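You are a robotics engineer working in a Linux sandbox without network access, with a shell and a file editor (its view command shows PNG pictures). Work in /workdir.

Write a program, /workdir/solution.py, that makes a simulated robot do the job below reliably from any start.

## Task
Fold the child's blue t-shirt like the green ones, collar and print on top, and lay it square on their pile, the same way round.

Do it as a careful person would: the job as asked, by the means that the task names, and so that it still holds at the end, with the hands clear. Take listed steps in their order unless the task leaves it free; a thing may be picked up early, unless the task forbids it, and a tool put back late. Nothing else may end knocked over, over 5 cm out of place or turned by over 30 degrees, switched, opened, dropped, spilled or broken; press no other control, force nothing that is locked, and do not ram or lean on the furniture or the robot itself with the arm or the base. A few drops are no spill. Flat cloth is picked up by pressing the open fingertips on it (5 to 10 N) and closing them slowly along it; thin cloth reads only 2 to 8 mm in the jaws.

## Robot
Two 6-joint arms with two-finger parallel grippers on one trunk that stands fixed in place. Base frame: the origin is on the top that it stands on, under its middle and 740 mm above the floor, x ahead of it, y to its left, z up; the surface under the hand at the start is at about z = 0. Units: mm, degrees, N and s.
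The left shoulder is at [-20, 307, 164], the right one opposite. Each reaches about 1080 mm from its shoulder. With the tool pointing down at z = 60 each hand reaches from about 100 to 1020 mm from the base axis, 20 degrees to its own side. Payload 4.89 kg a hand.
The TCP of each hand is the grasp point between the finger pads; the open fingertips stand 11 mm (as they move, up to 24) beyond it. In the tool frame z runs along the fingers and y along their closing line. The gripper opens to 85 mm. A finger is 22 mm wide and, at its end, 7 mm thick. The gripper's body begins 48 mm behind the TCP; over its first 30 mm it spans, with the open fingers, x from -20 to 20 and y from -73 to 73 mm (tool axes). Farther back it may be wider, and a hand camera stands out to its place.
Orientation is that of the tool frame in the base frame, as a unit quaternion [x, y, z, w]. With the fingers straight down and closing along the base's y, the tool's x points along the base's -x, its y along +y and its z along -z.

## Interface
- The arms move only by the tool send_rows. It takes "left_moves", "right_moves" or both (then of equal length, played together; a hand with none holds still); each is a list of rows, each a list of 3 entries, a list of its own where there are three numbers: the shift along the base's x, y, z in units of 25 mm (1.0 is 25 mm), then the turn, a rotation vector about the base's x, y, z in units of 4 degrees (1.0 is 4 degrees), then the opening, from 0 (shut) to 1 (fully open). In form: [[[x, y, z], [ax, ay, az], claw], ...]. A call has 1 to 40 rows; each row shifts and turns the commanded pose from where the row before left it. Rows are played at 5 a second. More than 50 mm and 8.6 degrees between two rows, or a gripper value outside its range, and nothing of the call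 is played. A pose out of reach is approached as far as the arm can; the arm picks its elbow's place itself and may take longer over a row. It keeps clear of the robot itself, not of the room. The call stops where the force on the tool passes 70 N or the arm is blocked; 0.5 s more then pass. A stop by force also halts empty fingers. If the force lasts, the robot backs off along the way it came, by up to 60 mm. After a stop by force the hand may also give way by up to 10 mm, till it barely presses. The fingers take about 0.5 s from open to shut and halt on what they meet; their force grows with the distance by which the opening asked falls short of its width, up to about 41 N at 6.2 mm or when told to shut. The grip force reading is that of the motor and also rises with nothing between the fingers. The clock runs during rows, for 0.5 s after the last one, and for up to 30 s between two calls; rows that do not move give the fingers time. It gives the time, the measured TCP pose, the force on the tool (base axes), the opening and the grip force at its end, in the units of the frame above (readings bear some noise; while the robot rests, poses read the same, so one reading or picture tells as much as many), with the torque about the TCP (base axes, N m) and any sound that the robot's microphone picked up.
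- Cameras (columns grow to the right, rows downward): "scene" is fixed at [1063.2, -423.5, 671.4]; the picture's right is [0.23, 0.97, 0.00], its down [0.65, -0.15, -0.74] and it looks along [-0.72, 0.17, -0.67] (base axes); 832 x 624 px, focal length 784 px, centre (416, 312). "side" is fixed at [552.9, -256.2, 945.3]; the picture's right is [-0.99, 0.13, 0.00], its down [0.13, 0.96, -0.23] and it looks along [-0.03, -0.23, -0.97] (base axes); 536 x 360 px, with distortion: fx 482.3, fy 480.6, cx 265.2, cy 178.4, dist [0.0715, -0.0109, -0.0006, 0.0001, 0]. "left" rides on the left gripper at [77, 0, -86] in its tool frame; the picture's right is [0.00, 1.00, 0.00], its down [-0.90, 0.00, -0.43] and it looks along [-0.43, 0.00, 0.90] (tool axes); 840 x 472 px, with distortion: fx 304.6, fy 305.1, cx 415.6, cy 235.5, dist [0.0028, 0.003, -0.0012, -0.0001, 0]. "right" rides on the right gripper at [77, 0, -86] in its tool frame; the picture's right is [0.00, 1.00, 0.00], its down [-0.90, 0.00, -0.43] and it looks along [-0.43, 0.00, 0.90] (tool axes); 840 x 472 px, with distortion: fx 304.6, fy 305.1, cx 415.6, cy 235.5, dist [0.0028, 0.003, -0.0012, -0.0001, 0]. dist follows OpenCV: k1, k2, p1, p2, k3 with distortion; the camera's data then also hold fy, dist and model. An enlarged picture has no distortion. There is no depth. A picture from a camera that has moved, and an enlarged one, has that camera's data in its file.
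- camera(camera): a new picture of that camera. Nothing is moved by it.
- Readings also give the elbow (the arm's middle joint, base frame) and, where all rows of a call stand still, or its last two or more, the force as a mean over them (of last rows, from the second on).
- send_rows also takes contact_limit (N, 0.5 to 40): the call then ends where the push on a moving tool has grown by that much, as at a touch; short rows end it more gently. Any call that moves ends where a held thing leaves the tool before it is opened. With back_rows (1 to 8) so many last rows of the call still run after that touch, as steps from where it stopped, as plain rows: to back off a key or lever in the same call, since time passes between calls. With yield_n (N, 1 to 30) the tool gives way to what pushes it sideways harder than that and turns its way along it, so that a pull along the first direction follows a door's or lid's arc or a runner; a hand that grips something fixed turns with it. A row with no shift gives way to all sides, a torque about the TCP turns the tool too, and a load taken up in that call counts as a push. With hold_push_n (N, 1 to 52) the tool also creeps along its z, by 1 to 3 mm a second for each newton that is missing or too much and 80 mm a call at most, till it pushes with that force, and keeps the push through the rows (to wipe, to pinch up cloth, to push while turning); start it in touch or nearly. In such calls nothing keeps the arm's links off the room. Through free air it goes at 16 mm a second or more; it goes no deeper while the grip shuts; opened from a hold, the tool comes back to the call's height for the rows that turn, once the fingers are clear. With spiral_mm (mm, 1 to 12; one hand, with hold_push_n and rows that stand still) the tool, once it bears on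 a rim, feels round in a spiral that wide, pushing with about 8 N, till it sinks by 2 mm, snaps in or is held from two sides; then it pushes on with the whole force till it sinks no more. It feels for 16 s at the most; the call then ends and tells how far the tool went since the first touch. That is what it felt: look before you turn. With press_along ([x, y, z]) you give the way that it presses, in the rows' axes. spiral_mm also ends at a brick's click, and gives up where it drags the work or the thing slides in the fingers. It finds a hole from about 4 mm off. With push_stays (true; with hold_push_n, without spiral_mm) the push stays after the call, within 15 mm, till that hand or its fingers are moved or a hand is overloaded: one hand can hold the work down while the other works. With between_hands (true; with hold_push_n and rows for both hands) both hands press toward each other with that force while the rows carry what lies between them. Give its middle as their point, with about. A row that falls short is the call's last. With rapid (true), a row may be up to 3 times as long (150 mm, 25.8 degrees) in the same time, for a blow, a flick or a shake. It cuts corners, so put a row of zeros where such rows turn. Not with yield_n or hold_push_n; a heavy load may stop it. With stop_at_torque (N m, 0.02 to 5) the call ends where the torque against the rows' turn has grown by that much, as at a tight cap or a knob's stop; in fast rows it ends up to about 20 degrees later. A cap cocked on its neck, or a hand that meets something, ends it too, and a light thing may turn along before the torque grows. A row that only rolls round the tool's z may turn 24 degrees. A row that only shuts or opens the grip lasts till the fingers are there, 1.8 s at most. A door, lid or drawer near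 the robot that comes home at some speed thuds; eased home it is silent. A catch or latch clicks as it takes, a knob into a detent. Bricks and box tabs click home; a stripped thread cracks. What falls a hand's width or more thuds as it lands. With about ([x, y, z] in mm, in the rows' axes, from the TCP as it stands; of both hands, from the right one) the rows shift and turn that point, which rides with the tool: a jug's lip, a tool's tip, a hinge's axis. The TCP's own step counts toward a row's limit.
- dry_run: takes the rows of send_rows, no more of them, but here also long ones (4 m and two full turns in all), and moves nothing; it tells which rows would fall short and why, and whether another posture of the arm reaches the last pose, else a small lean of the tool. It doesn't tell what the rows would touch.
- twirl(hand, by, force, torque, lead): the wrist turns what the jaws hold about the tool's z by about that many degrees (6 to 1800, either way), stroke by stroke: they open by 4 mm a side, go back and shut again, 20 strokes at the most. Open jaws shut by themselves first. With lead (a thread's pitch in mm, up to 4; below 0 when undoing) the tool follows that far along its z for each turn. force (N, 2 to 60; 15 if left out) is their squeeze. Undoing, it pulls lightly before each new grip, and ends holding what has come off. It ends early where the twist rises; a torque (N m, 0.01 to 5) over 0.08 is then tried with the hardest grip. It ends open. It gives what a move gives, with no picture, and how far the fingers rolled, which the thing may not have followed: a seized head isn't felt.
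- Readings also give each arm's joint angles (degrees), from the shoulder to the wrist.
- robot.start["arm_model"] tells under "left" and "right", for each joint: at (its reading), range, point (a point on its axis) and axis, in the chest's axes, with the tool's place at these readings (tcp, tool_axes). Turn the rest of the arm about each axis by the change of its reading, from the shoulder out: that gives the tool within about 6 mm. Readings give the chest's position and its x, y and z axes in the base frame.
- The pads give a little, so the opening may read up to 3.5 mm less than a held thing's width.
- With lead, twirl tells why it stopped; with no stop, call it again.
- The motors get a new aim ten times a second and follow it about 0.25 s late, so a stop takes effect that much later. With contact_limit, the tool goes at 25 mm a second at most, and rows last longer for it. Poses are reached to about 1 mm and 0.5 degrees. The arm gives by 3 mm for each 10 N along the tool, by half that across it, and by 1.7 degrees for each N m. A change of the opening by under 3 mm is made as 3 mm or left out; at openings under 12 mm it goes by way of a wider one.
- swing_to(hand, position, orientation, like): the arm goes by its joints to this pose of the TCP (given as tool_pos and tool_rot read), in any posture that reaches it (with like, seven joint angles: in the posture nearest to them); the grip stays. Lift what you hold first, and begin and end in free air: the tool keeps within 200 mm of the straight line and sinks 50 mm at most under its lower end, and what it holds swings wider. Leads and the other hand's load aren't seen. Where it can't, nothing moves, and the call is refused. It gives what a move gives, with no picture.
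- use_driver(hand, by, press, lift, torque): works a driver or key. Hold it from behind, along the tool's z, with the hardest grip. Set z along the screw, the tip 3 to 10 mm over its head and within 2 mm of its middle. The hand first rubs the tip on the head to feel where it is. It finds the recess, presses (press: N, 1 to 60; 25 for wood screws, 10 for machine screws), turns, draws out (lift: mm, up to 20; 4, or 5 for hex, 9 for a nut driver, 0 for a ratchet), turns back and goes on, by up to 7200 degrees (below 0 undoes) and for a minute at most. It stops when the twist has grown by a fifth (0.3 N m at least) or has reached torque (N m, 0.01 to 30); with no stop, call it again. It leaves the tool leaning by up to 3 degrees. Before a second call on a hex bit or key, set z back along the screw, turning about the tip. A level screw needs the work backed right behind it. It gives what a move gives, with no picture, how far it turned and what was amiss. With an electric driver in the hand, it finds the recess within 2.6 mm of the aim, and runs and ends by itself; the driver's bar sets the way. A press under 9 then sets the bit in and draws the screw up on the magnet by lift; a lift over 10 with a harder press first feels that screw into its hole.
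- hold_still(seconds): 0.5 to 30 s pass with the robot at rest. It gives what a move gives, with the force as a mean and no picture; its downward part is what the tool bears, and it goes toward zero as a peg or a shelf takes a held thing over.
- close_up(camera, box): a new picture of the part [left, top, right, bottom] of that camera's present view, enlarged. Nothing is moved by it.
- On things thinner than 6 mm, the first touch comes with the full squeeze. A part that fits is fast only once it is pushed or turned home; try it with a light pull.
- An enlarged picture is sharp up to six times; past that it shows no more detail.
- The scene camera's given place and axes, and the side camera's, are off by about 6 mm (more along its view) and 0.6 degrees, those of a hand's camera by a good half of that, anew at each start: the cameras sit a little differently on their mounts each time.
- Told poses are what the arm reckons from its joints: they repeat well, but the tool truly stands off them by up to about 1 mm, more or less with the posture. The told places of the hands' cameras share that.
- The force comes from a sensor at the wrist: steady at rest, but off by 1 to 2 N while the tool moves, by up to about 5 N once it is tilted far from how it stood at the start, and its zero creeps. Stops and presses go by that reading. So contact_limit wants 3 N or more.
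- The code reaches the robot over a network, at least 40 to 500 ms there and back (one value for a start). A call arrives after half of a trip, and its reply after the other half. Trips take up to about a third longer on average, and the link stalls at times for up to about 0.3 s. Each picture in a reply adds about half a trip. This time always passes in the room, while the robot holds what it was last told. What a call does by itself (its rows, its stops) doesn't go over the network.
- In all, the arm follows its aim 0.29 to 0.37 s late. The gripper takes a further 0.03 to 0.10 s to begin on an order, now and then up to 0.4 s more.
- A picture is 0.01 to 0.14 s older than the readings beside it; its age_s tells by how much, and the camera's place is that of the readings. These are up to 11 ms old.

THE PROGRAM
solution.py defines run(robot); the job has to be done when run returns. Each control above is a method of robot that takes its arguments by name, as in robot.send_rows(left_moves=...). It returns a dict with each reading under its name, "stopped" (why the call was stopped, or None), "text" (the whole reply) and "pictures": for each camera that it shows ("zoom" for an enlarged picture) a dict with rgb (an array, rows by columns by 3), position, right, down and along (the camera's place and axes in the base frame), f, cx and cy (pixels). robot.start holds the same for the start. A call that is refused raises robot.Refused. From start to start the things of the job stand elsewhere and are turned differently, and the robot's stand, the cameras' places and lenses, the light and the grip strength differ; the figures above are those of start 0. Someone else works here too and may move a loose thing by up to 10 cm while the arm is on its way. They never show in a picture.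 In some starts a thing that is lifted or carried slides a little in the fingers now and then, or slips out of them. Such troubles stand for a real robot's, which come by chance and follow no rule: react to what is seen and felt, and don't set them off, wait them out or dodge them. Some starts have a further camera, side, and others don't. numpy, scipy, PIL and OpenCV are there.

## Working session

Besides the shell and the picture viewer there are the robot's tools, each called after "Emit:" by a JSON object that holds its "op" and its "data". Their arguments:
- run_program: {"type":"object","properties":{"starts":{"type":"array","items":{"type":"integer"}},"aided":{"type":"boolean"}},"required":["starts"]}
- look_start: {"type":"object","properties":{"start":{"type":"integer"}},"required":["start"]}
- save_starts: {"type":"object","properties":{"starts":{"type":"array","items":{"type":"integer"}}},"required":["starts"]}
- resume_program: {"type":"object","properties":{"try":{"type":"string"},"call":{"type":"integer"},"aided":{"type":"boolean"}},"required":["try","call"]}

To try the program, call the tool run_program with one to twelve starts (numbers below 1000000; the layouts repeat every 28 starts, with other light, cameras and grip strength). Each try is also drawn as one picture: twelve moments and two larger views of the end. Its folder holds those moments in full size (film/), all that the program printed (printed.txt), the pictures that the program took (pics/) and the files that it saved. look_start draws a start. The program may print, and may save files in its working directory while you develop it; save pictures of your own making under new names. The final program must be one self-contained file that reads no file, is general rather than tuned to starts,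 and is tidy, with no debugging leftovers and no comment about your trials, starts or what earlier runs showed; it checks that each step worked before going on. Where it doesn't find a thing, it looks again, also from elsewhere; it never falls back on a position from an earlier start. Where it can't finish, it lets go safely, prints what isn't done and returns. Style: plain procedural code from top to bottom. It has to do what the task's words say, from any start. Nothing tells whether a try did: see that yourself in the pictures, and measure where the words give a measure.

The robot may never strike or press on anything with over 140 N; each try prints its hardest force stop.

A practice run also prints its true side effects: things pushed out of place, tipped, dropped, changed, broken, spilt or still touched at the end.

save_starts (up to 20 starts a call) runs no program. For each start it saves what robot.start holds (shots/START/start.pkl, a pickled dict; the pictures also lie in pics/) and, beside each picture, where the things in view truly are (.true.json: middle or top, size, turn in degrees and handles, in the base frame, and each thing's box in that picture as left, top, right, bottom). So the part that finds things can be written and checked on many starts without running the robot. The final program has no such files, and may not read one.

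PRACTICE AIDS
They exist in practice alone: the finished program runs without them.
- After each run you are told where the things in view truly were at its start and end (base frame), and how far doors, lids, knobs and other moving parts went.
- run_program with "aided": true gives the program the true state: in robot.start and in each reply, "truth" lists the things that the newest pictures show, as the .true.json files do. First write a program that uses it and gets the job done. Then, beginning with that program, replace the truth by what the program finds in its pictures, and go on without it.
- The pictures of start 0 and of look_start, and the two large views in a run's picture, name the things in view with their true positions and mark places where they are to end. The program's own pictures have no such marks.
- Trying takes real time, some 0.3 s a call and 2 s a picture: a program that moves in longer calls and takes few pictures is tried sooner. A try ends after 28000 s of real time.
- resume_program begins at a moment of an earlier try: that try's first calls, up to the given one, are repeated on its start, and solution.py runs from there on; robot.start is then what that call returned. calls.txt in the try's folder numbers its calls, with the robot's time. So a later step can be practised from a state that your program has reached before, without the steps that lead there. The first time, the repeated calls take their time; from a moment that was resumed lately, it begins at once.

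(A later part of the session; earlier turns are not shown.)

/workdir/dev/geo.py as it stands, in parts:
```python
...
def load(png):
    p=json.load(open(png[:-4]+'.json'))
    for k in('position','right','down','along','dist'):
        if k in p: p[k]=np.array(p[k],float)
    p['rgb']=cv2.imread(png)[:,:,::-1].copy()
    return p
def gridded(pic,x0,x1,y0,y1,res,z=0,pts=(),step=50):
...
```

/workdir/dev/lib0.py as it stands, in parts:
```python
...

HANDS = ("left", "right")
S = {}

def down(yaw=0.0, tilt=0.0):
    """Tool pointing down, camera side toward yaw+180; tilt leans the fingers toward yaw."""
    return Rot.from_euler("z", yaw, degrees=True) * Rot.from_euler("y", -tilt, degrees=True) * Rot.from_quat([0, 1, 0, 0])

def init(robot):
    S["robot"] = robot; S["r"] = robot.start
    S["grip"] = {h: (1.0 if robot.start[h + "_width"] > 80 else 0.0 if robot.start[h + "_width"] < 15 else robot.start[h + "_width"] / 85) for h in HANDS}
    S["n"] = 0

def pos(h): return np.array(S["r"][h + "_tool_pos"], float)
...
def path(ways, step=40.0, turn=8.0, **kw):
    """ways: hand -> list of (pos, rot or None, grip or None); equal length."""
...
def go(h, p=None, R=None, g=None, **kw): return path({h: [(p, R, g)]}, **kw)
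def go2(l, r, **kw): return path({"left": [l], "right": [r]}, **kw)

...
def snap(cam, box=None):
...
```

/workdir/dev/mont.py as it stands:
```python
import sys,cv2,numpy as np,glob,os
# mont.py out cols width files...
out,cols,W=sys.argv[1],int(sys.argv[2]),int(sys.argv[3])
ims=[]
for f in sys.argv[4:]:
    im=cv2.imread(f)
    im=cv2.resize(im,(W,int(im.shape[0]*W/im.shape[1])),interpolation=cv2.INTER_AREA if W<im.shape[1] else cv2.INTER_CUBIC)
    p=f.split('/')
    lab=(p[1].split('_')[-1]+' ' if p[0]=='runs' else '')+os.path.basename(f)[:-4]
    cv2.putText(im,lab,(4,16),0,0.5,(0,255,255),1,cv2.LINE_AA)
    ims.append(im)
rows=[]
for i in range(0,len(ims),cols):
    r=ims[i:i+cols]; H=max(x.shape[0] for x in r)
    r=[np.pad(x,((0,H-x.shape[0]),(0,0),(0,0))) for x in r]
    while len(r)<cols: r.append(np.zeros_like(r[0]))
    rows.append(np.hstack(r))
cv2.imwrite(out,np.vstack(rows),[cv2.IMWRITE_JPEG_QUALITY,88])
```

Emit:
{"op": "run_program", "data": {"starts": [1,4,10,19], "aided": true}}

```text
start 1: the program ran to its end; ended at 51 s after 28 calls; force stops 0; side effects: none; picture: runs/005_start1/film.png
truly, at the start (base frame, mm): blue t-shirt middle [541.0, -264.0, 21.0], its own corners (two of the hem, then the upper outer ends) [[501.0, -276.0, 3.0], [501.0, -301.0, 2.0], [597.0, -342.0, 1.0], [406.0, -237.0, 2.0]], the middle of its top edge [517.0, -220.0, 1.0], 29% lying open; folded green t-shirt middle [302.0, -490.0, 31.0], turned 20.0 degrees; folded green t-shirt middle [293.0, -487.0, 10.0], turned 17.0 degrees
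truly, at the end (base frame, mm): blue t-shirt middle [434.0, -28.0, 6.0], its own corners (two of the hem, then the upper outer ends) [[638.0, 131.0, -3.0], [632.0, -159.0, 1.0], [352.0, -220.0, 1.0], [370.0, 148.0, 1.0]], the middle of its top edge [243.0, -23.0, 2.0], 87% lying open
, -217, 390], [560, 175, 393], [558, -1, 309]] 0.14 422.0
  t=19.4 real 67.9 l [261.2, 182.8, 35.0] w3.8 F[0.0, -8.2, 0.7] r [261.8, -219.7, 35.4] w3.8 F[0.6, 7.1, 0.2]  
  t=24.7 real 28.8 l [428.1, 331.6, 328.4] w85.1 F[-1.0, -1.3, -1.0] r [427.8, -52.9, 398.1] w85.1 F[-0.9, -0.7, -0.4]  
  snap right (472, 840, 3) real 2.3
   T [[494, 125, 2], [512, -177, 2], [258, -228, 1], [310, 171, 1], [360, -33, 6]] 0.61 39.0
  snap scene (624, 832, 3) real 1.2
   T [[494, 125, 2], [512, -177, 2], [258, -228, 1], [310, 171, 1], [360, -33, 6]] 0.61 39.0
  snap side (360, 536, 3) real 1.0
   T [[494, 125, 2], [512, -177, 2], [258, -228, 1], [310, 171, 1], [360, -33, 6]] 0.61 39.0
  t=29.2 real 4.7 l [475.2, 103.0, 150.2] w85.1 F[-0.4, -0.4, -0.8] r [491.5, -157.7, 151.2] w85.1 F[0.1, 0.0, -0.3]  
  t=30.9 real 6.3 l [474.8, 104.0, 30.0] w30.1 F[0.1, -0.2, -0.1] r [491.1, -158.3, 29.3] w30.4 F[-0.6, -0.1, -0.1]  
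  t=33.3 real 23.3 l [475.3, 104.2, 26.5] w3.2 F[-0.6, -0.4, 6.7] r [491.3, -158.0, 26.2] w3.2 F[-0.2, -1.0, 7.4]  
  snap left (472, 840, 3) real 4.1
   T [[481, 126, 1], [507, -175, 1], [263, -231, 1], [312, 177, 1], [366, -31, 6]] 0.58 38.0
  snap right (472, 840, 3) real 5.1
   T [[481, 126, 1], [507, -175, 1], [263, -231, 1], [312, 177, 1], [366, -31, 6]] 0.58 38.0
  t=37.6 real 49.5 l [238.4, 101.1, 496.2] w3.2 F[-0.2, -0.4, -0.6] r [238.9, -141.3, 496.3] w3.2 F[0.0, -0.3, -0.8]  
  t=39.5 real 20.7 l [239.4, 123.2, 498.1] w3.2 F[-0.3, -3.2, -0.6] r [239.1, -163.6, 498.9] w3.2 F[-0.1, 2.6, -0.5] stopped in row 4 (right hand): the force on the tool changed by as muc 
  snap scene (624, 832, 3) real 3.2
   T [[247, 140, 467], [247, -175, 461], [253, -228, 180], [255, 135, 146], [248, -30, 97]] 0.13 489.0
  snap side (360, 536, 3) real 4.0
   T [[247, 140, 467], [247, -175, 461], [253, -223, 178], [256, 126, 146], [231, -30, 96]] 0.14 489.0
  t=45.5 real 56.6 l [620.9, 119.9, 32.8] w3.2 F[-0.5, -1.5, -0.2] r [621.0, -161.1, 31.5] w3.2 F[-0.7, 1.2, -0.4]  
  t=50.0 real 16.9 l [429.1, 330.4, 329.4] w85.1 F[-0.7, -1.2, -1.2] r [428.7, -50.1, 399.5] w84.8 F[-0.7, -0.8, -1.7]  
  snap right (472, 840, 3) real 1.8
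   T [[638, 131, -3], [632, -159, 1], [352, -220, 1], [370, 148, 1], [243, -23, 2]] 0.87 41.0
  snap scene (624, 832, 3) real 1.7
   T [[638, 131, -3], [632, -159, 1], [352, -220, 1], [370, 148, 1], [243, -23, 2]] 0.87 41.0
  snap side (360, 536, 3) real 1.1
   T [[638, 131, -3], [632, -159, 1], [352, -220, 1], [370, 148, 1], [243, -23, 2]] 0.87 41.0

start 4: the program ran to its end; ended at 50 s after 28 calls; force stops 0; side effects: none; picture: runs/005_start4/film.png
truly, at the start (base frame, mm): blue t-shirt middle [651.0, -292.0, 21.0], its own corners (two of the hem, then the upper outer ends) [[611.0, -303.0, 3.0], [609.0, -327.0, 2.0], [703.0, -374.0, 1.0], [518.0, -258.0, 2.0]], the middle of its top edge [630.0, -248.0, 1.0], 29% lying open; folded green t-shirt middle [341.0, -521.0, 31.0], turned 33.0 degrees; folded green t-shirt middle [335.0, -513.0, 10.0], turned 30.0 degrees
truly, at the end (base frame, mm): blue t-shirt middle [414.0, -13.0, 5.0], its own corners (two of the hem, then the upper outer ends) [[203.0, 122.0, 2.0], [201.0, -171.0, 2.0], [519.0, -206.0, 3.0], [476.0, 148.0, 1.0]], the middle of its top edge [606.0, 3.0, 2.0], 88% lying open
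59, -153, 155], [259, -234, 399], [258, 181, 392], [267, 0, 314]] 0.13 426.0
  t=19.9 real 67.9 l [561.1, 189.2, 36.5] w4.0 F[-0.6, -3.5, 0.5] r [561.3, -228.9, 37.5] w5.3 F[-0.3, 3.1, 0.0]  
  t=24.2 real 30.1 l [430.2, 332.0, 330.3] w85.1 F[-0.5, 0.0, -0.2] r [429.9, -51.4, 398.7] w85.1 F[-0.8, 0.5, -1.2]  
  snap right (472, 840, 3) real 2.0
   T [[348, 175, 3], [338, -133, 2], [568, -183, 8], [552, 213, -76], [492, 28, 2]] 0.64 31.0
  snap scene (624, 832, 3) real 1.2
   T [[348, 175, 3], [338, -133, 2], [568, -183, 8], [552, 213, -76], [492, 28, 2]] 0.64 31.0
  snap side (360, 536, 3) real 0.9
   T [[348, 175, 3], [338, -133, 2], [568, -183, 8], [552, 213, -76], [492, 28, 2]] 0.64 31.0
  t=28.3 real 5.2 l [367.0, 153.7, 149.6] w85.1 F[-0.2, 0.3, 0.4] r [358.7, -112.9, 149.4] w85.1 F[0.1, -0.6, 0.6]  
  t=29.8 real 5.5 l [367.4, 154.6, 29.4] w29.7 F[0.1, 0.0, 0.5] r [359.1, -113.7, 30.1] w30.0 F[-0.3, -0.6, 0.7]  
  t=32.6 real 27.5 l [367.9, 154.3, 27.0] w3.6 F[-0.3, -1.3, 5.9] r [359.3, -113.1, 26.9] w3.6 F[-0.4, 0.2, 7.0]  
  snap left (472, 840, 3) real 4.3
   T [[359, 174, 1], [340, -132, 2], [568, -186, 8], [547, 221, -72], [487, 29, 2]] 0.62 32.0
  snap right (472, 840, 3) real 3.5
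   T [[359, 174, 1], [340, -132, 2], [568, -186, 8], [547, 221, -72], [487, 29, 2]] 0.62 32.0
  t=37.1 real 75.0 l [599.1, 104.2, 497.3] w3.3 F[-0.4, -0.2, 0.4] r [600.1, -144.9, 496.0] w3.6 F[0.0, -0.5, -0.2]  
  t=39.2 real 28.9 l [600.2, 130.2, 498.6] w3.3 F[-0.8, -2.6, 0.0] r [599.5, -170.3, 499.1] w3.6 F[-0.4, 1.8, -0.1] stopped in row 4 (right hand): the force on the tool changed by as muc 
  snap scene (624, 832, 3) real 3.0
   T [[581, 133, 466], [583, -184, 460], [612, -204, 165], [580, 157, 168], [588, -1, 97]] 0.14 489.0
  snap side (360, 536, 3) real 3.6
   T [[581, 133, 466], [583, -184, 460], [613, -206, 165], [574, 144, 168], [590, 0, 97]] 0.14 489.0
  t=44.8 real 68.5 l [239.6, 127.5, 32.9] w3.3 F[0.4, -1.1, 0.7] r [239.4, -167.8, 32.3] w3.6 F[0.3, 1.2, 1.0]  
  t=49.1 real 15.3 l [430.4, 330.8, 329.0] w85.1 F[-0.2, -0.4, -0.3] r [430.9, -48.8, 399.5] w85.1 F[-0.4, -0.1, -1.0]  
  snap right (472, 840, 3) real 1.6
   T [[203, 122, 2], [201, -171, 2], [519, -206, 3], [476, 148, 1], [606, 3, 2]] 0.88 31.0
  snap scene (624, 832, 3) real 1.3
   T [[203, 122, 2], [201, -171, 2], [519, -206, 3], [476, 148, 1], [606, 3, 2]] 0.88 31.0
  snap side (360, 536, 3) real 0.9
   T [[203, 122, 2], [201, -171, 2], [519, -206, 3], [476, 148, 1], [606, 3, 2]] 0.88 31.0

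start 10: the program ran to its end; ended at 76 s after 29 calls; force stops 0; side effects: none; picture: runs/005_start10/film.png
truly, at the start (base frame, mm): blue t-shirt middle [567.0, -314.0, 21.0], its own corners (two of the hem, then the upper outer ends) [[540.0, -346.0, 3.0], [552.0, -367.0, 2.0], [656.0, -351.0, 1.0], [438.0, -363.0, 2.0]], the middle of its top edge [524.0, -290.0, 1.0], 28% lying open; folded green t-shirt middle [317.0, -549.0, 31.0], turned 47.0 degrees; folded green t-shirt middle [306.0, -545.0, 10.0], turned 45.0 degrees
truly, at the end (base frame, mm): blue t-shirt middle [421.0, -25.0, 6.0], its own corners (two of the hem, then the upper outer ends) [[641.0, 128.0, -1.0], [639.0, -165.0, 2.0], [337.0, -183.0, 3.0], [341.0, 136.0, 1.0]], the middle of its top edge [224.0, -23.0, 8.0], 88% lying open
[570, -222, 93], [584, -292, 335], [531, 108, 338], [560, -78, 255]] 0.15 374.0
  t=43.3 real 54.5 l [260.8, 110.9, 36.1] w4.4 F[-0.4, -4.0, 0.8] r [264.4, -286.7, 37.6] w5.1 F[0.9, 3.9, 0.8]  
  t=47.4 real 19.0 l [427.9, 330.6, 329.4] w84.7 F[-1.9, -3.1, 0.1] r [428.7, -51.2, 399.6] w84.7 F[-1.2, 0.4, -0.3]  
  snap right (472, 840, 3) real 1.9
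   T [[517, 55, 3], [492, -240, 5], [266, -296, 2], [289, 143, 1], [357, -78, 6]] 0.6 38.0
  snap scene (624, 832, 3) real 1.1
   T [[517, 55, 3], [492, -240, 5], [266, -296, 2], [289, 143, 1], [357, -78, 6]] 0.6 38.0
  snap side (360, 536, 3) real 0.8
   T [[517, 55, 3], [492, -240, 5], [266, -296, 2], [289, 143, 1], [357, -78, 6]] 0.6 38.0
  t=50.3 real 2.4 l [496.0, 37.2, 150.1] w84.7 F[-0.5, -0.3, 0.0] r [472.9, -217.7, 150.3] w84.7 F[0.1, 0.5, 0.2]  
  t=51.9 real 3.7 l [495.2, 37.0, 30.6] w29.6 F[-0.3, -0.2, 0.7] r [474.9, -218.4, 29.8] w29.6 F[0.0, 0.3, 0.1]  
  t=59.7 real 85.5 l [496.2, 36.1, 26.5] w4.4 F[-1.0, -1.8, 8.9] r [475.5, -218.0, 28.3] w5.5 F[-0.3, 1.3, 7.1]  
  snap left (472, 840, 3) real 4.4
   T [[518, 41, 1], [495, -239, 2], [266, -296, 2], [289, 143, 1], [358, -76, 6]] 0.58 38.0
  snap right (472, 840, 3) real 3.5
   T [[518, 41, 1], [495, -239, 2], [266, -296, 2], [289, 143, 1], [358, -76, 6]] 0.58 38.0
  t=63.9 real 40.7 l [239.4, 99.2, 496.3] w4.4 F[0.0, -0.4, -0.3] r [238.7, -138.6, 496.6] w2.5 F[0.4, 0.2, -1.2]  
  t=65.8 real 17.5 l [239.6, 116.5, 498.3] w4.4 F[-0.2, -2.1, -0.5] r [239.3, -157.0, 498.3] w2.5 F[-0.4, 3.1, -0.4] stopped in row 3 (left hand): the force on the tool changed by as much 
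  snap scene (624, 832, 3) real 2.9
   T [[262, 123, 472], [256, -165, 454], [243, -194, 163], [267, 128, 151], [209, -24, 96]] 0.15 489.0
  snap side (360, 536, 3) real 2.8
   T [[262, 123, 472], [256, -165, 454], [230, -200, 162], [257, 132, 151], [201, -24, 97]] 0.16 489.0
  t=71.5 real 48.4 l [619.9, 113.1, 31.6] w4.4 F[-0.7, -1.7, 0.4] r [619.6, -153.5, 32.5] w2.5 F[-0.2, 1.9, -0.1]  
  t=75.1 real 17.9 l [429.0, 330.0, 329.7] w85.1 F[-2.0, -2.3, -0.2] r [429.6, -50.5, 400.1] w85.1 F[-0.5, -0.6, -0.6]  
  snap right (472, 840, 3) real 1.8
   T [[641, 128, -1], [639, -165, 2], [337, -183, 3], [341, 136, 1], [224, -23, 8]] 0.88 34.0
  snap scene (624, 832, 3) real 1.5
   T [[641, 128, -1], [639, -165, 2], [337, -183, 3], [341, 136, 1], [224, -23, 8]] 0.88 34.0
  snap side (360, 536, 3) real 0.9
   T [[641, 128, -1], [639, -165, 2], [337, -183, 3], [341, 136, 1], [224, -23, 8]] 0.88 34.0

start 19: the program ran to its end; ended at 60 s after 28 calls; force stops 0; side effects: none; picture: runs/005_start19/film.png
truly, at the start (base frame, mm): blue t-shirt middle [523.0, -207.0, 21.0], its own corners (two of the hem, then the upper outer ends) [[494.0, -237.0, 3.0], [505.0, -258.0, 2.0], [610.0, -250.0, 1.0], [391.0, -246.0, 2.0]], the middle of its top edge [482.0, -180.0, 1.0], 28% lying open; folded green t-shirt middle [300.0, -518.0, 31.0], turned 47.0 degrees; folded green t-shirt middle [290.0, -514.0, 10.0], turned 44.0 degrees
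truly, at the end (base frame, mm): blue t-shirt middle [429.0, -17.0, 5.0], its own corners (two of the hem, then the upper outer ends) [[214.0, 132.0, 2.0], [211.0, -174.0, 4.0], [503.0, -194.0, 1.0], [507.0, 123.0, 1.0]], the middle of its top edge [625.0, -13.0, 2.0], 91% lying open
, -147, 154], [259, -233, 395], [258, 182, 392], [253, 2, 313]] 0.14 425.0
  t=24.4 real 56.6 l [560.7, 188.2, 36.0] w4.0 F[-0.8, -3.1, 1.0] r [561.7, -226.8, 37.9] w5.2 F[-0.6, 3.7, 0.0]  
  t=28.8 real 25.2 l [430.1, 330.3, 329.3] w85.2 F[-1.1, -2.2, -0.2] r [429.2, -50.8, 398.0] w85.2 F[0.2, -1.4, -0.1]  
  snap right (472, 840, 3) real 2.2
   T [[320, 168, 2], [335, -147, 2], [581, -199, 8], [562, 240, -35], [482, 22, 2]] 0.67 30.0
  snap scene (624, 832, 3) real 1.6
   T [[320, 168, 2], [335, -147, 2], [581, -199, 8], [562, 240, -35], [482, 22, 2]] 0.67 30.0
  snap side (360, 536, 3) real 1.1
   T [[320, 168, 2], [335, -147, 2], [581, -199, 8], [562, 240, -35], [482, 22, 2]] 0.67 30.0
  t=31.3 real 3.4 l [341.0, 149.2, 150.1] w85.2 F[0.5, 0.3, 0.4] r [355.2, -125.8, 150.5] w85.2 F[0.5, 0.1, 0.3]  
  t=32.8 real 5.6 l [341.0, 148.7, 29.9] w30.4 F[-0.2, 0.3, 0.0] r [354.2, -125.8, 30.2] w30.0 F[0.0, 0.1, 0.4]  
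  t=44.5 real 131.6 l [341.3, 148.5, 25.9] w2.8 F[0.8, -1.1, 6.6] r [354.2, -125.5, 26.1] w4.8 F[0.3, 1.9, 6.7]  
  snap left (472, 840, 3) real 3.8
   T [[318, 152, 1], [334, -138, 1], [581, -199, 7], [562, 240, -35], [481, 23, 2]] 0.64 30.0
  snap right (472, 840, 3) real 3.7
   T [[318, 152, 1], [334, -138, 1], [581, -199, 7], [562, 240, -35], [481, 23, 2]] 0.64 30.0
  t=48.8 real 31.0 l [600.0, 108.4, 497.7] w2.8 F[-0.4, -0.1, -0.7] r [599.4, -148.8, 496.8] w4.4 F[-0.1, 0.2, -0.4]  
  t=50.5 real 10.2 l [599.7, 123.5, 498.1] w2.8 F[0.3, -1.6, -0.1] r [599.4, -163.9, 497.9] w4.4 F[0.0, 1.9, -0.1] stopped in row 3 (left hand): the force on the tool changed by as much 
  snap scene (624, 832, 3) real 2.7
   T [[579, 126, 464], [577, -175, 469], [568, -205, 172], [581, 136, 177], [606, 1, 99]] 0.18 489.0
  snap side (360, 536, 3) real 2.4
   T [[579, 126, 464], [577, -175, 469], [572, -202, 170], [589, 142, 177], [613, 0, 99]] 0.18 489.0
  t=56.2 real 35.5 l [240.1, 120.6, 32.3] w2.8 F[-0.1, -1.1, 0.2] r [240.2, -161.4, 32.5] w4.4 F[0.5, 1.0, 0.3]  
  t=59.6 real 13.2 l [430.2, 330.9, 329.7] w84.8 F[-1.5, -2.0, -0.3] r [430.2, -50.3, 399.5] w85.2 F[0.5, -1.5, -0.3]  
  snap right (472, 840, 3) real 1.7
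   T [[214, 132, 2], [211, -174, 4], [503, -194, 1], [507, 123, 1], [625, -13, 2]] 0.91 30.0
  snap scene (624, 832, 3) real 1.4
   T [[214, 132, 2], [211, -174, 4], [503, -194, 1], [507, 123, 1], [625, -13, 2]] 0.91 30.0
  snap side (360, 536, 3) real 0.9
   T [[214, 132, 2], [211, -174, 4], [503, -194, 1], [507, 123, 1], [625, -13, 2]] 0.91 30.0
```

```bash
cd /workdir; pkill -f "sleep 120"; pkill -f "while true"; tail -14 tmp/top.log; for s in 1 4 10 19; do grep -o "real [0-9.]*" runs/005_start$s/printed.txt | awk '{a+=$2} END{print a}'; done; ls -l --time-style=full-iso runs/005_start*/printed.txt; head -14 runs/005_start10/printed.txt | cut -c1-200;  head -12 runs/005_start1/printed.txt | cut -c1-200; python3 - <<'E'
import sys,glob; sys.path.insert(0,'dev')
from geo import *
rows=[]
for k in (1,3):
    ims=[]
    for s in (1,4,10,19):
        f=sorted(glob.glob(f'runs/005_start{s}/pics/*_right.png'))[1:][k]
        ims.append(gridded(load(f),170,690,-320,260,1.4,3,step=100))
    rows.append(np.hstack(ims))
cv2.imwrite('tmp/m.jpg',np.vstack(rows))
E
```

```text
    1 root      10 -10   67668  14720  10132 S   0.0   0.4   0:12.52 process_a+
    2 root      20   0       0      0      0 S   0.0   0.0   0:00.01 kthreadd
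    3 root      20   0       0      0      0 S   0.0   0.0   0:00.00 pool_work+
    4 root       0 -20       0      0      0 I   0.0   0.0   0:00.00 kworker/R+
    5 root       0 -20       0      0      0 I   0.0   0.0   0:00.00 kworker/R+
18:06:01
  PID USER      PR  NI    VIRT    RES    SHR S  %CPU  %MEM     TIME+ COMMAND
    1 root      10 -10   66540  13936  10132 S   0.0   0.3   0:12.90 process_a+
    2 root      20   0       0      0      0 S   0.0   0.0   0:00.01 kthreadd
    3 root      20   0       0      0      0 S   0.0   0.0   0:00.00 pool_work+
    4 root       0 -20       0      0      0 I   0.0   0.0   0:00.00 kworker/R+
    5 root       0 -20       0      0      0 I   0.0   0.0   0:00.00 kworker/R+
Terminated                 sleep 120
18:07:47
452.6
473.6
735
541.4
-rw-r--r-- 1 agent agent 3651 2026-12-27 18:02:22.577553974 +0000 runs/005_start1/printed.txt
-rw-r--r-- 1 agent agent 3742 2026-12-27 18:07:08.909541115 +0000 runs/005_start10/printed.txt
-rw-r--r-- 1 agent agent 3624 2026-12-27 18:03:55.121549818 +0000 runs/005_start19/printed.txt
-rw-r--r-- 1 agent agent 3625 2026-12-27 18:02:46.401552904 +0000 runs/005_start4/printed.txt
variant 2
  t=2.0 real 2.7 l [413.5, -263.1, 200.0] w85.1 F[0.3, -0.2, 0.4] r [657.0, -349.2, 200.4] w85.1 F[-0.4, -0.5, -0.4]  
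  t=4.0 real 8.2 l [434.0, -342.8, 29.9] w47.7 F[-0.2, 0.0, 0.3] r [656.3, -349.3, 30.8] w48.1 F[-0.9, -0.2, 1.5]  
  t=17.0 real 162.4 l [433.7, -343.0, 24.8] w4.4 F[-1.7, 2.1, 8.0] r [656.9, -349.4, 29.7] w6.1 F[0.0, 0.8, 7.3]  
  snap left (472, 840, 3) real 4.3
   T [[537, -349, 3], [552, -370, 2], [662, -352, 3], [429, -348, 0], [526, -291, 1]] 0.27 64.0
  snap right (472, 840, 3) real 4.0
   T [[537, -349, 3], [552, -370, 2], [662, -352, 3], [429, -348, 0], [526, -291, 1]] 0.27 64.0
  t=19.2 real 26.2 l [450.6, -274.8, 181.6] w4.4 F[-0.2, -0.5, -0.4] r [641.3, -329.8, 187.8] w4.8 F[-0.5, 0.5, -0.7]  
  t=36.0 real 173.1 l [527.0, 81.1, 345.9] w4.4 F[0.0, -2.2, -0.1] r [585.6, -293.4, 347.6] w4.8 F[-0.7, 2.5, -0.8]  
  t=38.6 real 36.3 l [534.3, 113.2, 361.9] w4.4 F[0.4, -5.0, -0.4] r [580.5, -288.9, 363.0] w5.1 F[-0.8, 5.2, -1.0] stopped in row 5 (left hand): the force on the tool changed by as much 
  snap scene (624, 832, 3) real 3.3
   T [[561, 48, 91], [571, -222, 93], [584, -292, 335], [531, 108, 338], [560, -78, 255]] 0.16 374.0
  snap side (360, 536, 3) real 3.3
variant 0
  t=2.1 real 2.9 l [393.0, -138.3, 200.3] w85.1 F[-0.1, -0.4, -1.1] r [598.3, -340.6, 200.4] w85.1 F[0.0, -0.4, -0.5]  
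  t=4.0 real 7.0 l [413.1, -217.8, 29.6] w48.3 F[0.0, -0.4, -0.2] r [599.6, -341.6, 29.7] w48.0 F[-0.2, -0.3, 0.7]  
  t=8.8 real 49.6 l [413.6, -218.8, 25.2] w3.8 F[0.1, -0.8, 7.0] r [600.3, -341.1, 27.8] w4.5 F[-1.8, -0.4, 8.2]  
  snap left (472, 840, 3) real 4.4
   T [[497, -277, 3], [498, -303, 2], [592, -354, 1], [403, -222, 1], [518, -222, 1]] 0.27 65.0
  snap right (472, 840, 3) real 5.1
   T [[497, -277, 3], [498, -303, 2], [592, -354, 1], [403, -222, 1], [518, -222, 1]] 0.27 65.0
  t=12.9 real 50.3 l [559.9, 180.1, 416.4] w3.8 F[-0.5, -8.8, -0.9] r [558.9, -217.6, 416.8] w3.8 F[0.0, 8.1, -1.2]  
  t=14.3 real 23.2 l [559.5, 186.1, 418.0] w3.8 F[-0.8, -9.1, -0.7] r [558.6, -221.7, 418.1] w3.8 F[-0.3, 8.1, -1.3] stopped in row 2 (left hand): the force on the tool changed by as much 
  snap scene (624, 832, 3) real 5.3
   T [[568, 124, 140], [560, -154, 150], [544, -217, 390], [560, 175, 393], [558, -2, 309]] 0.13 422.0
```

View /workdir/tmp/m.jpg

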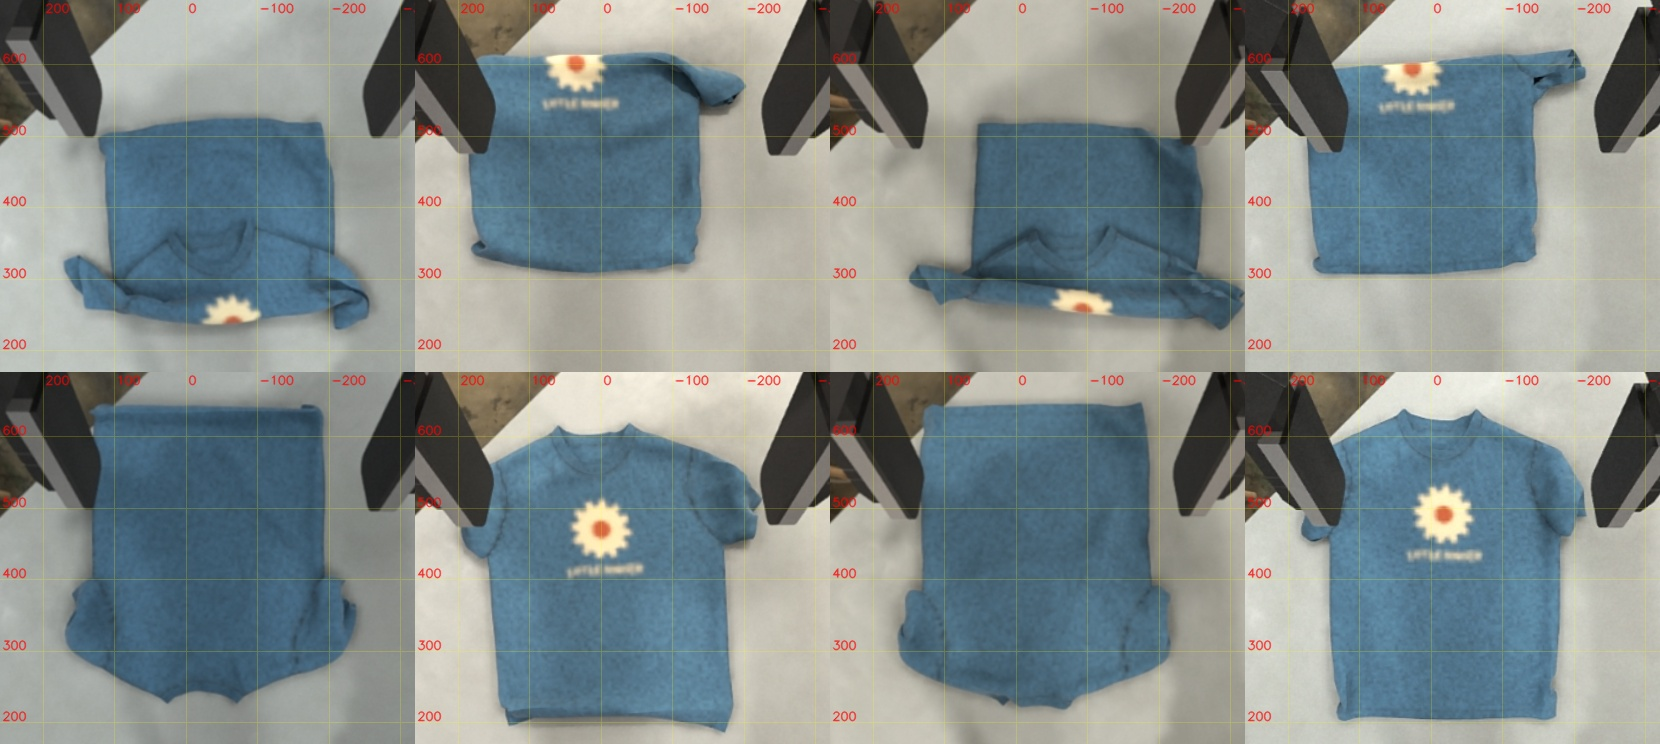

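```bash
cd /workdir; python3 - <<'E'
s=open('dev/lib0.py').read()
s=s.replace('HANDS = ("left", "right")','HANDS = ("left", "right")\ndef print(*a):\n    with open("log.txt","a") as f: f.write(" ".join(str(x) for x in a)+"\\n")\n')
open('dev/lib0.py','w').write(s)
E
cat > dev/e4.py <<'E'
def run(robot):
    init(robot)
    go2(([520,240,480],down(0,-20)),([520,-260,480],down(0,-20)),step=48)
    snap("left"); snap("right")
    if abs(robot.start["left_tool_pos"][0]-433.3)<2:
        go2(([330,400,400],down(0)),([330,-60,200],down(0,-40)),step=48)
        snap("scene"); snap("right"); snap("side")
        go2(([300,200,200],down(0)),([330,-400,400],down(0)),step=48)
        def dry(h,pts):
            p=pos(h); rows=[]
            for q in pts: rows.append([((np.array(q)-p)/25).tolist(),[0,0,0],1.0]); p=np.array(q)
            t=time.time(); r=robot.dry_run(**{h+"_moves":rows}); print(pts,time.time()-t,r)
        dry("left",[[300,200,26],[250,200,26],[200,200,26],[150,200,26],[100,200,26],[50,200,26]])
        dry("left",[[300,0,26],[250,0,26],[200,0,26],[150,0,26],[120,0,26],[100,0,26],[50,0,26]])
        dry("left",[[300,-200,26],[250,-300,26],[200,-350,26]])
        dry("left",[[300,200,900],[900,0,26],[1100,0,26]])
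        go("left",[420,300,450],down(0))
        go("right",[380,-100,330],down(150,60)); snap("right"); snap("scene")
E
cat dev/lib0.py dev/e4.py > solution.py
```

```text
(no output)
```

Emit:
{"op": "run_program", "data": {"starts": [2,5,6,9,12,15,16,18,20,21,23,27]}}

```text
start 2: the program ran to its end; ended at 3 s after 3 calls; force stops 0; side effects: none; picture: runs/006_start2/film.png
truly, at the start (base frame, mm): blue t-shirt middle [356.0, 7.0, 21.0], its own corners (two of the hem, then the upper outer ends) [[320.0, -14.0, 3.0], [325.0, -37.0, 2.0], [428.0, -57.0, 1.0], [219.0, 4.0, 2.0]], the middle of its top edge [324.0, 44.0, 1.0], 28% lying open
truly, at the end (base frame, mm): blue t-shirt middle [356.0, 7.0, 21.0], its own corners (two of the hem, then the upper outer ends) [[320.0, -14.0, 3.0], [325.0, -37.0, 2.0], [428.0, -57.0, 1.0], [219.0, 4.0, 2.0]], the middle of its top edge [324.0, 44.0, 1.0], 28% lying open

start 5: the program ran to its end; ended at 4 s after 3 calls; force stops 0; side effects: none; picture: runs/006_start5/film.png
truly, at the start (base frame, mm): blue t-shirt middle [307.0, 239.0, 21.0], its own corners (two of the hem, then the upper outer ends) [[319.0, 199.0, 3.0], [344.0, 199.0, 2.0], [386.0, 295.0, 1.0], [279.0, 104.0, 2.0]], the middle of its top edge [264.0, 215.0, 1.0], 28% lying open; folded green t-shirt middle [454.0, 57.0, 31.0], turned 138.0 degrees; folded green t-shirt middle [450.0, 46.0, 10.0], turned 135.0 degrees
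truly, at the end (base frame, mm): blue t-shirt middle [307.0, 239.0, 21.0], its own corners (two of the hem, then the upper outer ends) [[319.0, 199.0, 3.0], [344.0, 199.0, 2.0], [386.0, 295.0, 1.0], [279.0, 104.0, 2.0]], the middle of its top edge [264.0, 215.0, 1.0], 28% lying open

start 6: the program ran to its end; ended at 16 s after 16 calls; force stops 0; side effects: none; picture: runs/006_start6/film.png
truly, at the start (base frame, mm): blue t-shirt middle [199.0, 193.0, 21.0], its own corners (two of the hem, then the upper outer ends) [[209.0, 153.0, 3.0], [234.0, 151.0, 2.0], [281.0, 244.0, 1.0], [164.0, 60.0, 2.0]], the middle of its top edge [155.0, 172.0, 1.0], 28% lying open; folded green t-shirt middle [410.0, -18.0, 31.0], turned 127.0 degrees; folded green t-shirt middle [401.0, -23.0, 10.0], turned 124.0 degrees
truly, at the end (base frame, mm): blue t-shirt middle [199.0, 193.0, 21.0], its own corners (two of the hem, then the upper outer ends) [[209.0, 153.0, 3.0], [234.0, 151.0, 2.0], [281.0, 244.0, 1.0], [164.0, 60.0, 2.0]], the middle of its top edge [155.0, 172.0, 1.0], 28% lying open; folded green t-shirt middle [410.0, -18.0, 31.0], turned 127.0 degrees; folded green t-shirt middle [401.0, -23.0, 10.0], turned 124.0 degrees

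start 9: the program ran to its end; ended at 3 s after 3 calls; force stops 0; side effects: none; picture: runs/006_start9/film.png
truly, at the start (base frame, mm): blue t-shirt middle [281.0, 208.0, 21.0], its own corners (two of the hem, then the upper outer ends) [[310.0, 177.0, 3.0], [332.0, 187.0, 2.0], [330.0, 291.0, 1.0], [314.0, 74.0, 2.0]], the middle of its top edge [252.0, 168.0, 1.0], 28% lying open; folded green t-shirt middle [466.0, -1.0, 31.0], turned 113.0 degrees; folded green t-shirt middle [463.0, -10.0, 10.0], turned 110.0 degrees
truly, at the end (base frame, mm): blue t-shirt middle [281.0, 208.0, 21.0], its own corners (two of the hem, then the upper outer ends) [[310.0, 177.0, 3.0], [332.0, 187.0, 2.0], [330.0, 291.0, 1.0], [314.0, 74.0, 2.0]], the middle of its top edge [252.0, 168.0, 1.0], 28% lying open

start 12: the program ran to its end; ended at 5 s after 3 calls; force stops 0; side effects: none; picture: runs/006_start12/film.png
truly, at the start (base frame, mm): blue t-shirt middle [270.0, 259.0, 21.0], its own corners (two of the hem, then the upper outer ends) [[275.0, 218.0, 3.0], [299.0, 213.0, 2.0], [358.0, 300.0, 1.0], [219.0, 131.0, 2.0]], the middle of its top edge [223.0, 244.0, 1.0], 28% lying open; folded green t-shirt middle [406.0, 36.0, 31.0], turned 119.0 degrees; folded green t-shirt middle [400.0, 29.0, 10.0], turned 116.0 degrees
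truly, at the end (base frame, mm): blue t-shirt middle [270.0, 259.0, 21.0], its own corners (two of the hem, then the upper outer ends) [[275.0, 218.0, 3.0], [299.0, 213.0, 2.0], [358.0, 300.0, 1.0], [219.0, 131.0, 2.0]], the middle of its top edge [223.0, 244.0, 1.0], 28% lying open

start 15: the program ran to its end; ended at 3 s after 3 calls; force stops 0; side effects: none; picture: runs/006_start15/film.png
truly, at the start (base frame, mm): blue t-shirt middle [218.0, 187.0, 21.0], its own corners (two of the hem, then the upper outer ends) [[237.0, 150.0, 3.0], [261.0, 153.0, 2.0], [287.0, 254.0, 1.0], [212.0, 49.0, 2.0]], the middle of its top edge [179.0, 157.0, 1.0], 29% lying open; folded green t-shirt middle [366.0, -17.0, 31.0], turned 162.0 degrees; folded green t-shirt middle [365.0, -25.0, 10.0], turned 159.0 degrees
truly, at the end (base frame, mm): blue t-shirt middle [218.0, 187.0, 21.0], its own corners (two of the hem, then the upper outer ends) [[237.0, 150.0, 3.0], [261.0, 153.0, 2.0], [287.0, 254.0, 1.0], [212.0, 49.0, 2.0]], the middle of its top edge [179.0, 157.0, 1.0], 29% lying open

start 16: the program ran to its end; ended at 3 s after 3 calls; force stops 0; side effects: none; picture: runs/006_start16/film.png
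truly, at the start (base frame, mm): blue t-shirt middle [264.0, 314.0, 21.0], its own corners (two of the hem, then the upper outer ends) [[306.0, 313.0, 3.0], [314.0, 336.0, 2.0], [237.0, 406.0, 1.0], [383.0, 244.0, 2.0]], the middle of its top edge [273.0, 265.0, 1.0], 28% lying open; folded green t-shirt middle [517.0, 275.0, 31.0], turned 166.0 degrees; folded green t-shirt middle [517.0, 265.0, 10.0], turned 164.0 degrees
truly, at the end (base frame, mm): blue t-shirt middle [264.0, 314.0, 21.0], its own corners (two of the hem, then the upper outer ends) [[306.0, 313.0, 3.0], [314.0, 336.0, 2.0], [237.0, 406.0, 1.0], [383.0, 244.0, 2.0]], the middle of its top edge [273.0, 265.0, 1.0], 28% lying open; folded green t-shirt middle [517.0, 275.0, 31.0], turned 166.0 degrees

start 18: the program ran to its end; ended at 3 s after 3 calls; force stops 0; side effects: none; picture: runs/006_start18/film.png
truly, at the start (base frame, mm): blue t-shirt middle [253.0, 250.0, 21.0], its own corners (two of the hem, then the upper outer ends) [[282.0, 220.0, 3.0], [304.0, 230.0, 2.0], [300.0, 335.0, 1.0], [287.0, 117.0, 2.0]], the middle of its top edge [224.0, 210.0, 1.0], 29% lying open; folded green t-shirt middle [510.0, 3.0, 31.0], turned 147.0 degrees; folded green t-shirt middle [512.0, -13.0, 10.0], turned 145.0 degrees
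truly, at the end (base frame, mm): blue t-shirt middle [253.0, 250.0, 21.0], its own corners (two of the hem, then the upper outer ends) [[282.0, 220.0, 3.0], [304.0, 230.0, 2.0], [300.0, 335.0, 1.0], [287.0, 117.0, 2.0]], the middle of its top edge [224.0, 210.0, 1.0], 29% lying open

start 20: the program ran to its end; ended at 4 s after 3 calls; force stops 0; side effects: none; picture: runs/006_start20/film.png
truly, at the start (base frame, mm): blue t-shirt middle [258.0, 261.0, 21.0], its own corners (two of the hem, then the upper outer ends) [[279.0, 225.0, 3.0], [303.0, 230.0, 2.0], [322.0, 333.0, 1.0], [262.0, 123.0, 2.0]], the middle of its top edge [221.0, 228.0, 1.0], 28% lying open; folded green t-shirt middle [471.0, -18.0, 31.0], turned 140.0 degrees; folded green t-shirt middle [468.0, -32.0, 10.0], turned 137.0 degrees
truly, at the end (base frame, mm): blue t-shirt middle [258.0, 261.0, 21.0], its own corners (two of the hem, then the upper outer ends) [[279.0, 225.0, 3.0], [303.0, 230.0, 2.0], [322.0, 333.0, 1.0], [262.0, 123.0, 2.0]], the middle of its top edge [221.0, 228.0, 1.0], 28% lying open

start 21: the program ran to its end; ended at 3 s after 3 calls; force stops 0; side effects: none; picture: runs/006_start21/film.png
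truly, at the start (base frame, mm): blue t-shirt middle [231.0, 211.0, 21.0], its own corners (two of the hem, then the upper outer ends) [[260.0, 181.0, 3.0], [282.0, 191.0, 2.0], [278.0, 296.0, 1.0], [266.0, 78.0, 2.0]], the middle of its top edge [203.0, 171.0, 1.0], 28% lying open; folded green t-shirt middle [405.0, 30.0, 31.0], turned 127.0 degrees; folded green t-shirt middle [395.0, 26.0, 10.0], turned 125.0 degrees
truly, at the end (base frame, mm): blue t-shirt middle [231.0, 211.0, 21.0], its own corners (two of the hem, then the upper outer ends) [[260.0, 181.0, 3.0], [282.0, 191.0, 2.0], [278.0, 296.0, 1.0], [266.0, 78.0, 2.0]], the middle of its top edge [203.0, 171.0, 1.0], 28% lying open

start 23: the program ran to its end; ended at 4 s after 3 calls; force stops 0; side effects: none; picture: runs/006_start23/film.png
truly, at the start (base frame, mm): blue t-shirt middle [203.0, 181.0, 21.0], its own corners (two of the hem, then the upper outer ends) [[226.0, 146.0, 3.0], [250.0, 153.0, 2.0], [262.0, 257.0, 1.0], [216.0, 44.0, 2.0]], the middle of its top edge [169.0, 145.0, 1.0], 28% lying open; folded green t-shirt middle [451.0, -49.0, 31.0], turned 143.0 degrees; folded green t-shirt middle [450.0, -64.0, 10.0], turned 140.0 degrees
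truly, at the end (base frame, mm): blue t-shirt middle [203.0, 181.0, 21.0], its own corners (two of the hem, then the upper outer ends) [[226.0, 146.0, 3.0], [250.0, 153.0, 2.0], [262.0, 257.0, 1.0], [216.0, 44.0, 2.0]], the middle of its top edge [169.0, 145.0, 1.0], 28% lying open

start 27: the program ran to its end; ended at 2 s after 3 calls; force stops 0; side effects: none; picture: runs/006_start27/film.png
truly, at the start (base frame, mm): blue t-shirt middle [304.0, 279.0, 21.0], its own corners (two of the hem, then the upper outer ends) [[324.0, 242.0, 3.0], [348.0, 246.0, 2.0], [371.0, 349.0, 1.0], [303.0, 141.0, 2.0]], the middle of its top edge [266.0, 247.0, 1.0], 29% lying open; folded green t-shirt middle [432.0, -10.0, 31.0], turned 122.0 degrees; folded green t-shirt middle [425.0, -16.0, 10.0], turned 119.0 degrees
truly, at the end (base frame, mm): blue t-shirt middle [304.0, 279.0, 21.0], its own corners (two of the hem, then the upper outer ends) [[324.0, 242.0, 3.0], [348.0, 246.0, 2.0], [371.0, 349.0, 1.0], [303.0, 141.0, 2.0]], the middle of its top edge [266.0, 247.0, 1.0], 29% lying open
```

```bash
cd /workdir; ls runs/006_start6 . ; cut -c1-1200 runs/006_start6/log.txt; python3 dev/mont.py tmp/m.jpg 3 560 $(ls runs/006_start6/pics/*.png | grep -v 000_) runs/006_start2/pics/00[1-9]*.png
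```

```text
.:
dev
pics
runs
shots
solution.py
start0
tmp

runs/006_start6:
calls.txt
film
film.png
log.txt
pics
printed.txt
solution.py
  t=2.4 real 3.7 l [518.9, 239.5, 480.5] w85.1 F[0.8, 0.9, -0.5] r [519.1, -260.6, 480.4] w85.1 F[-0.4, 0.3, -1.2]  
  snap left (472, 840, 3) real 1.8
  snap right (472, 840, 3) real 1.5
  t=5.3 real 4.8 l [330.7, 399.6, 400.2] w85.1 F[0.8, 0.1, -0.4] r [330.7, -59.4, 199.3] w85.1 F[0.0, -0.5, -1.7]  
  snap scene (624, 832, 3) real 3.4
  snap right (472, 840, 3) real 2.0
  snap side (360, 536, 3) real 1.0
  t=8.4 real 4.0 l [299.7, 200.4, 200.2] w85.1 F[0.8, 0.6, 0.5] r [329.9, -399.1, 400.1] w85.1 F[-0.3, 0.0, -0.4]  
[[300, 200, 26], [250, 200, 26], [200, 200, 26], [150, 200, 26], [100, 200, 26], [50, 200, 26]] 0.38005900382995605 {'stopped': None, 'text': "left hand would fall short: row 4, 5, 6 (row 4: the arm would meet the robot's body; short by 28.0 mm and 0.0 degrees; no clear posture reaches the last pose from here; it does with the tool turned by [11.0, 11.0, 0.0] degrees about the base axes)", 'left hand would fall short': "row 4, 5, 6 (row 4: the arm would meet the robot's body; short by 28.0 mm and 0.0 degrees; no clear posture reaches the last pose from here; it does with the tool turned by [11.0, 11.0, 0.0] degrees about the base axes)", 'pictures': {}}
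[[300, 0, 26], [250, 0, 26], [200, 0, 26], [150, 0, 26], [120, 0, 26], [100, 0, 26], [50, 0, 26]] 0.40073466300964355 {'stopped': None, 'text': "left hand would fall short: row 6, 7 (row 6: the arm would meet the robot's body; short by 9.0 mm and 0.0 degrees; no clear posture reaches the last pose from here; it does with the tool turned by [-21.0, 21.0, 0.0] degrees about the base axes)", 'left hand would fall short': "row 6, 7 (row 6: the arm would meet the robot's body; short by 9.0 mm and 0.0 degrees; no clear posture reaches the last pose from here; it does with the tool turned by [-21.0, 21.0, 0.0] degrees about the base axes)", 'pictures': {}}
[[300, -200, 26], [250, -300, 26], [200, -350, 26]] 0.46441125869750977 {'stopped': None, 'text': 'left hand would fall short: row 2, 3 (row 2: the arm would meet the other arm; short by 71.0 mm and 0.0 degrees; no clear posture reaches the last pose from here)', 'left hand would fall short': 'row 2, 3 (row 2: the arm would meet the other arm; short by 71.0 mm and 0.0 degrees; no clear posture reaches the last pose from here)', 'pictures': {}}
[[300, 200, 900], [900, 0, 26], [1100, 0, 26]] 0.7023007869720459 {'stopped': None, 'text': 'left hand would fall short: row 1, 2, 3 (row 1: joint 3 at its end (1 is at the shoulder); short by 185.0 mm and 0.0 degrees; no clear posture reaches the last pose from here)', 'left hand would fall short': 'row 1, 2, 3 (row 1: joint 3 at its end (1 is at the shoulder); short by 185.0 mm and 0.0 degrees; no clear posture reaches the last pose from here)', 'pictures': {}}
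  t=11.2 real 4.2 l [419.7, 299.2, 449.5] w85.1 F[1.1, -0.1, -0.4]  
  t=16.0 real 7.8 r [379.8, -100.0, 329.7] w85.1 F[0.2, -2.3, -1.9]  
  snap right (472, 840, 3) real 2.4
  snap scene (624, 832, 3) real 1.4
```

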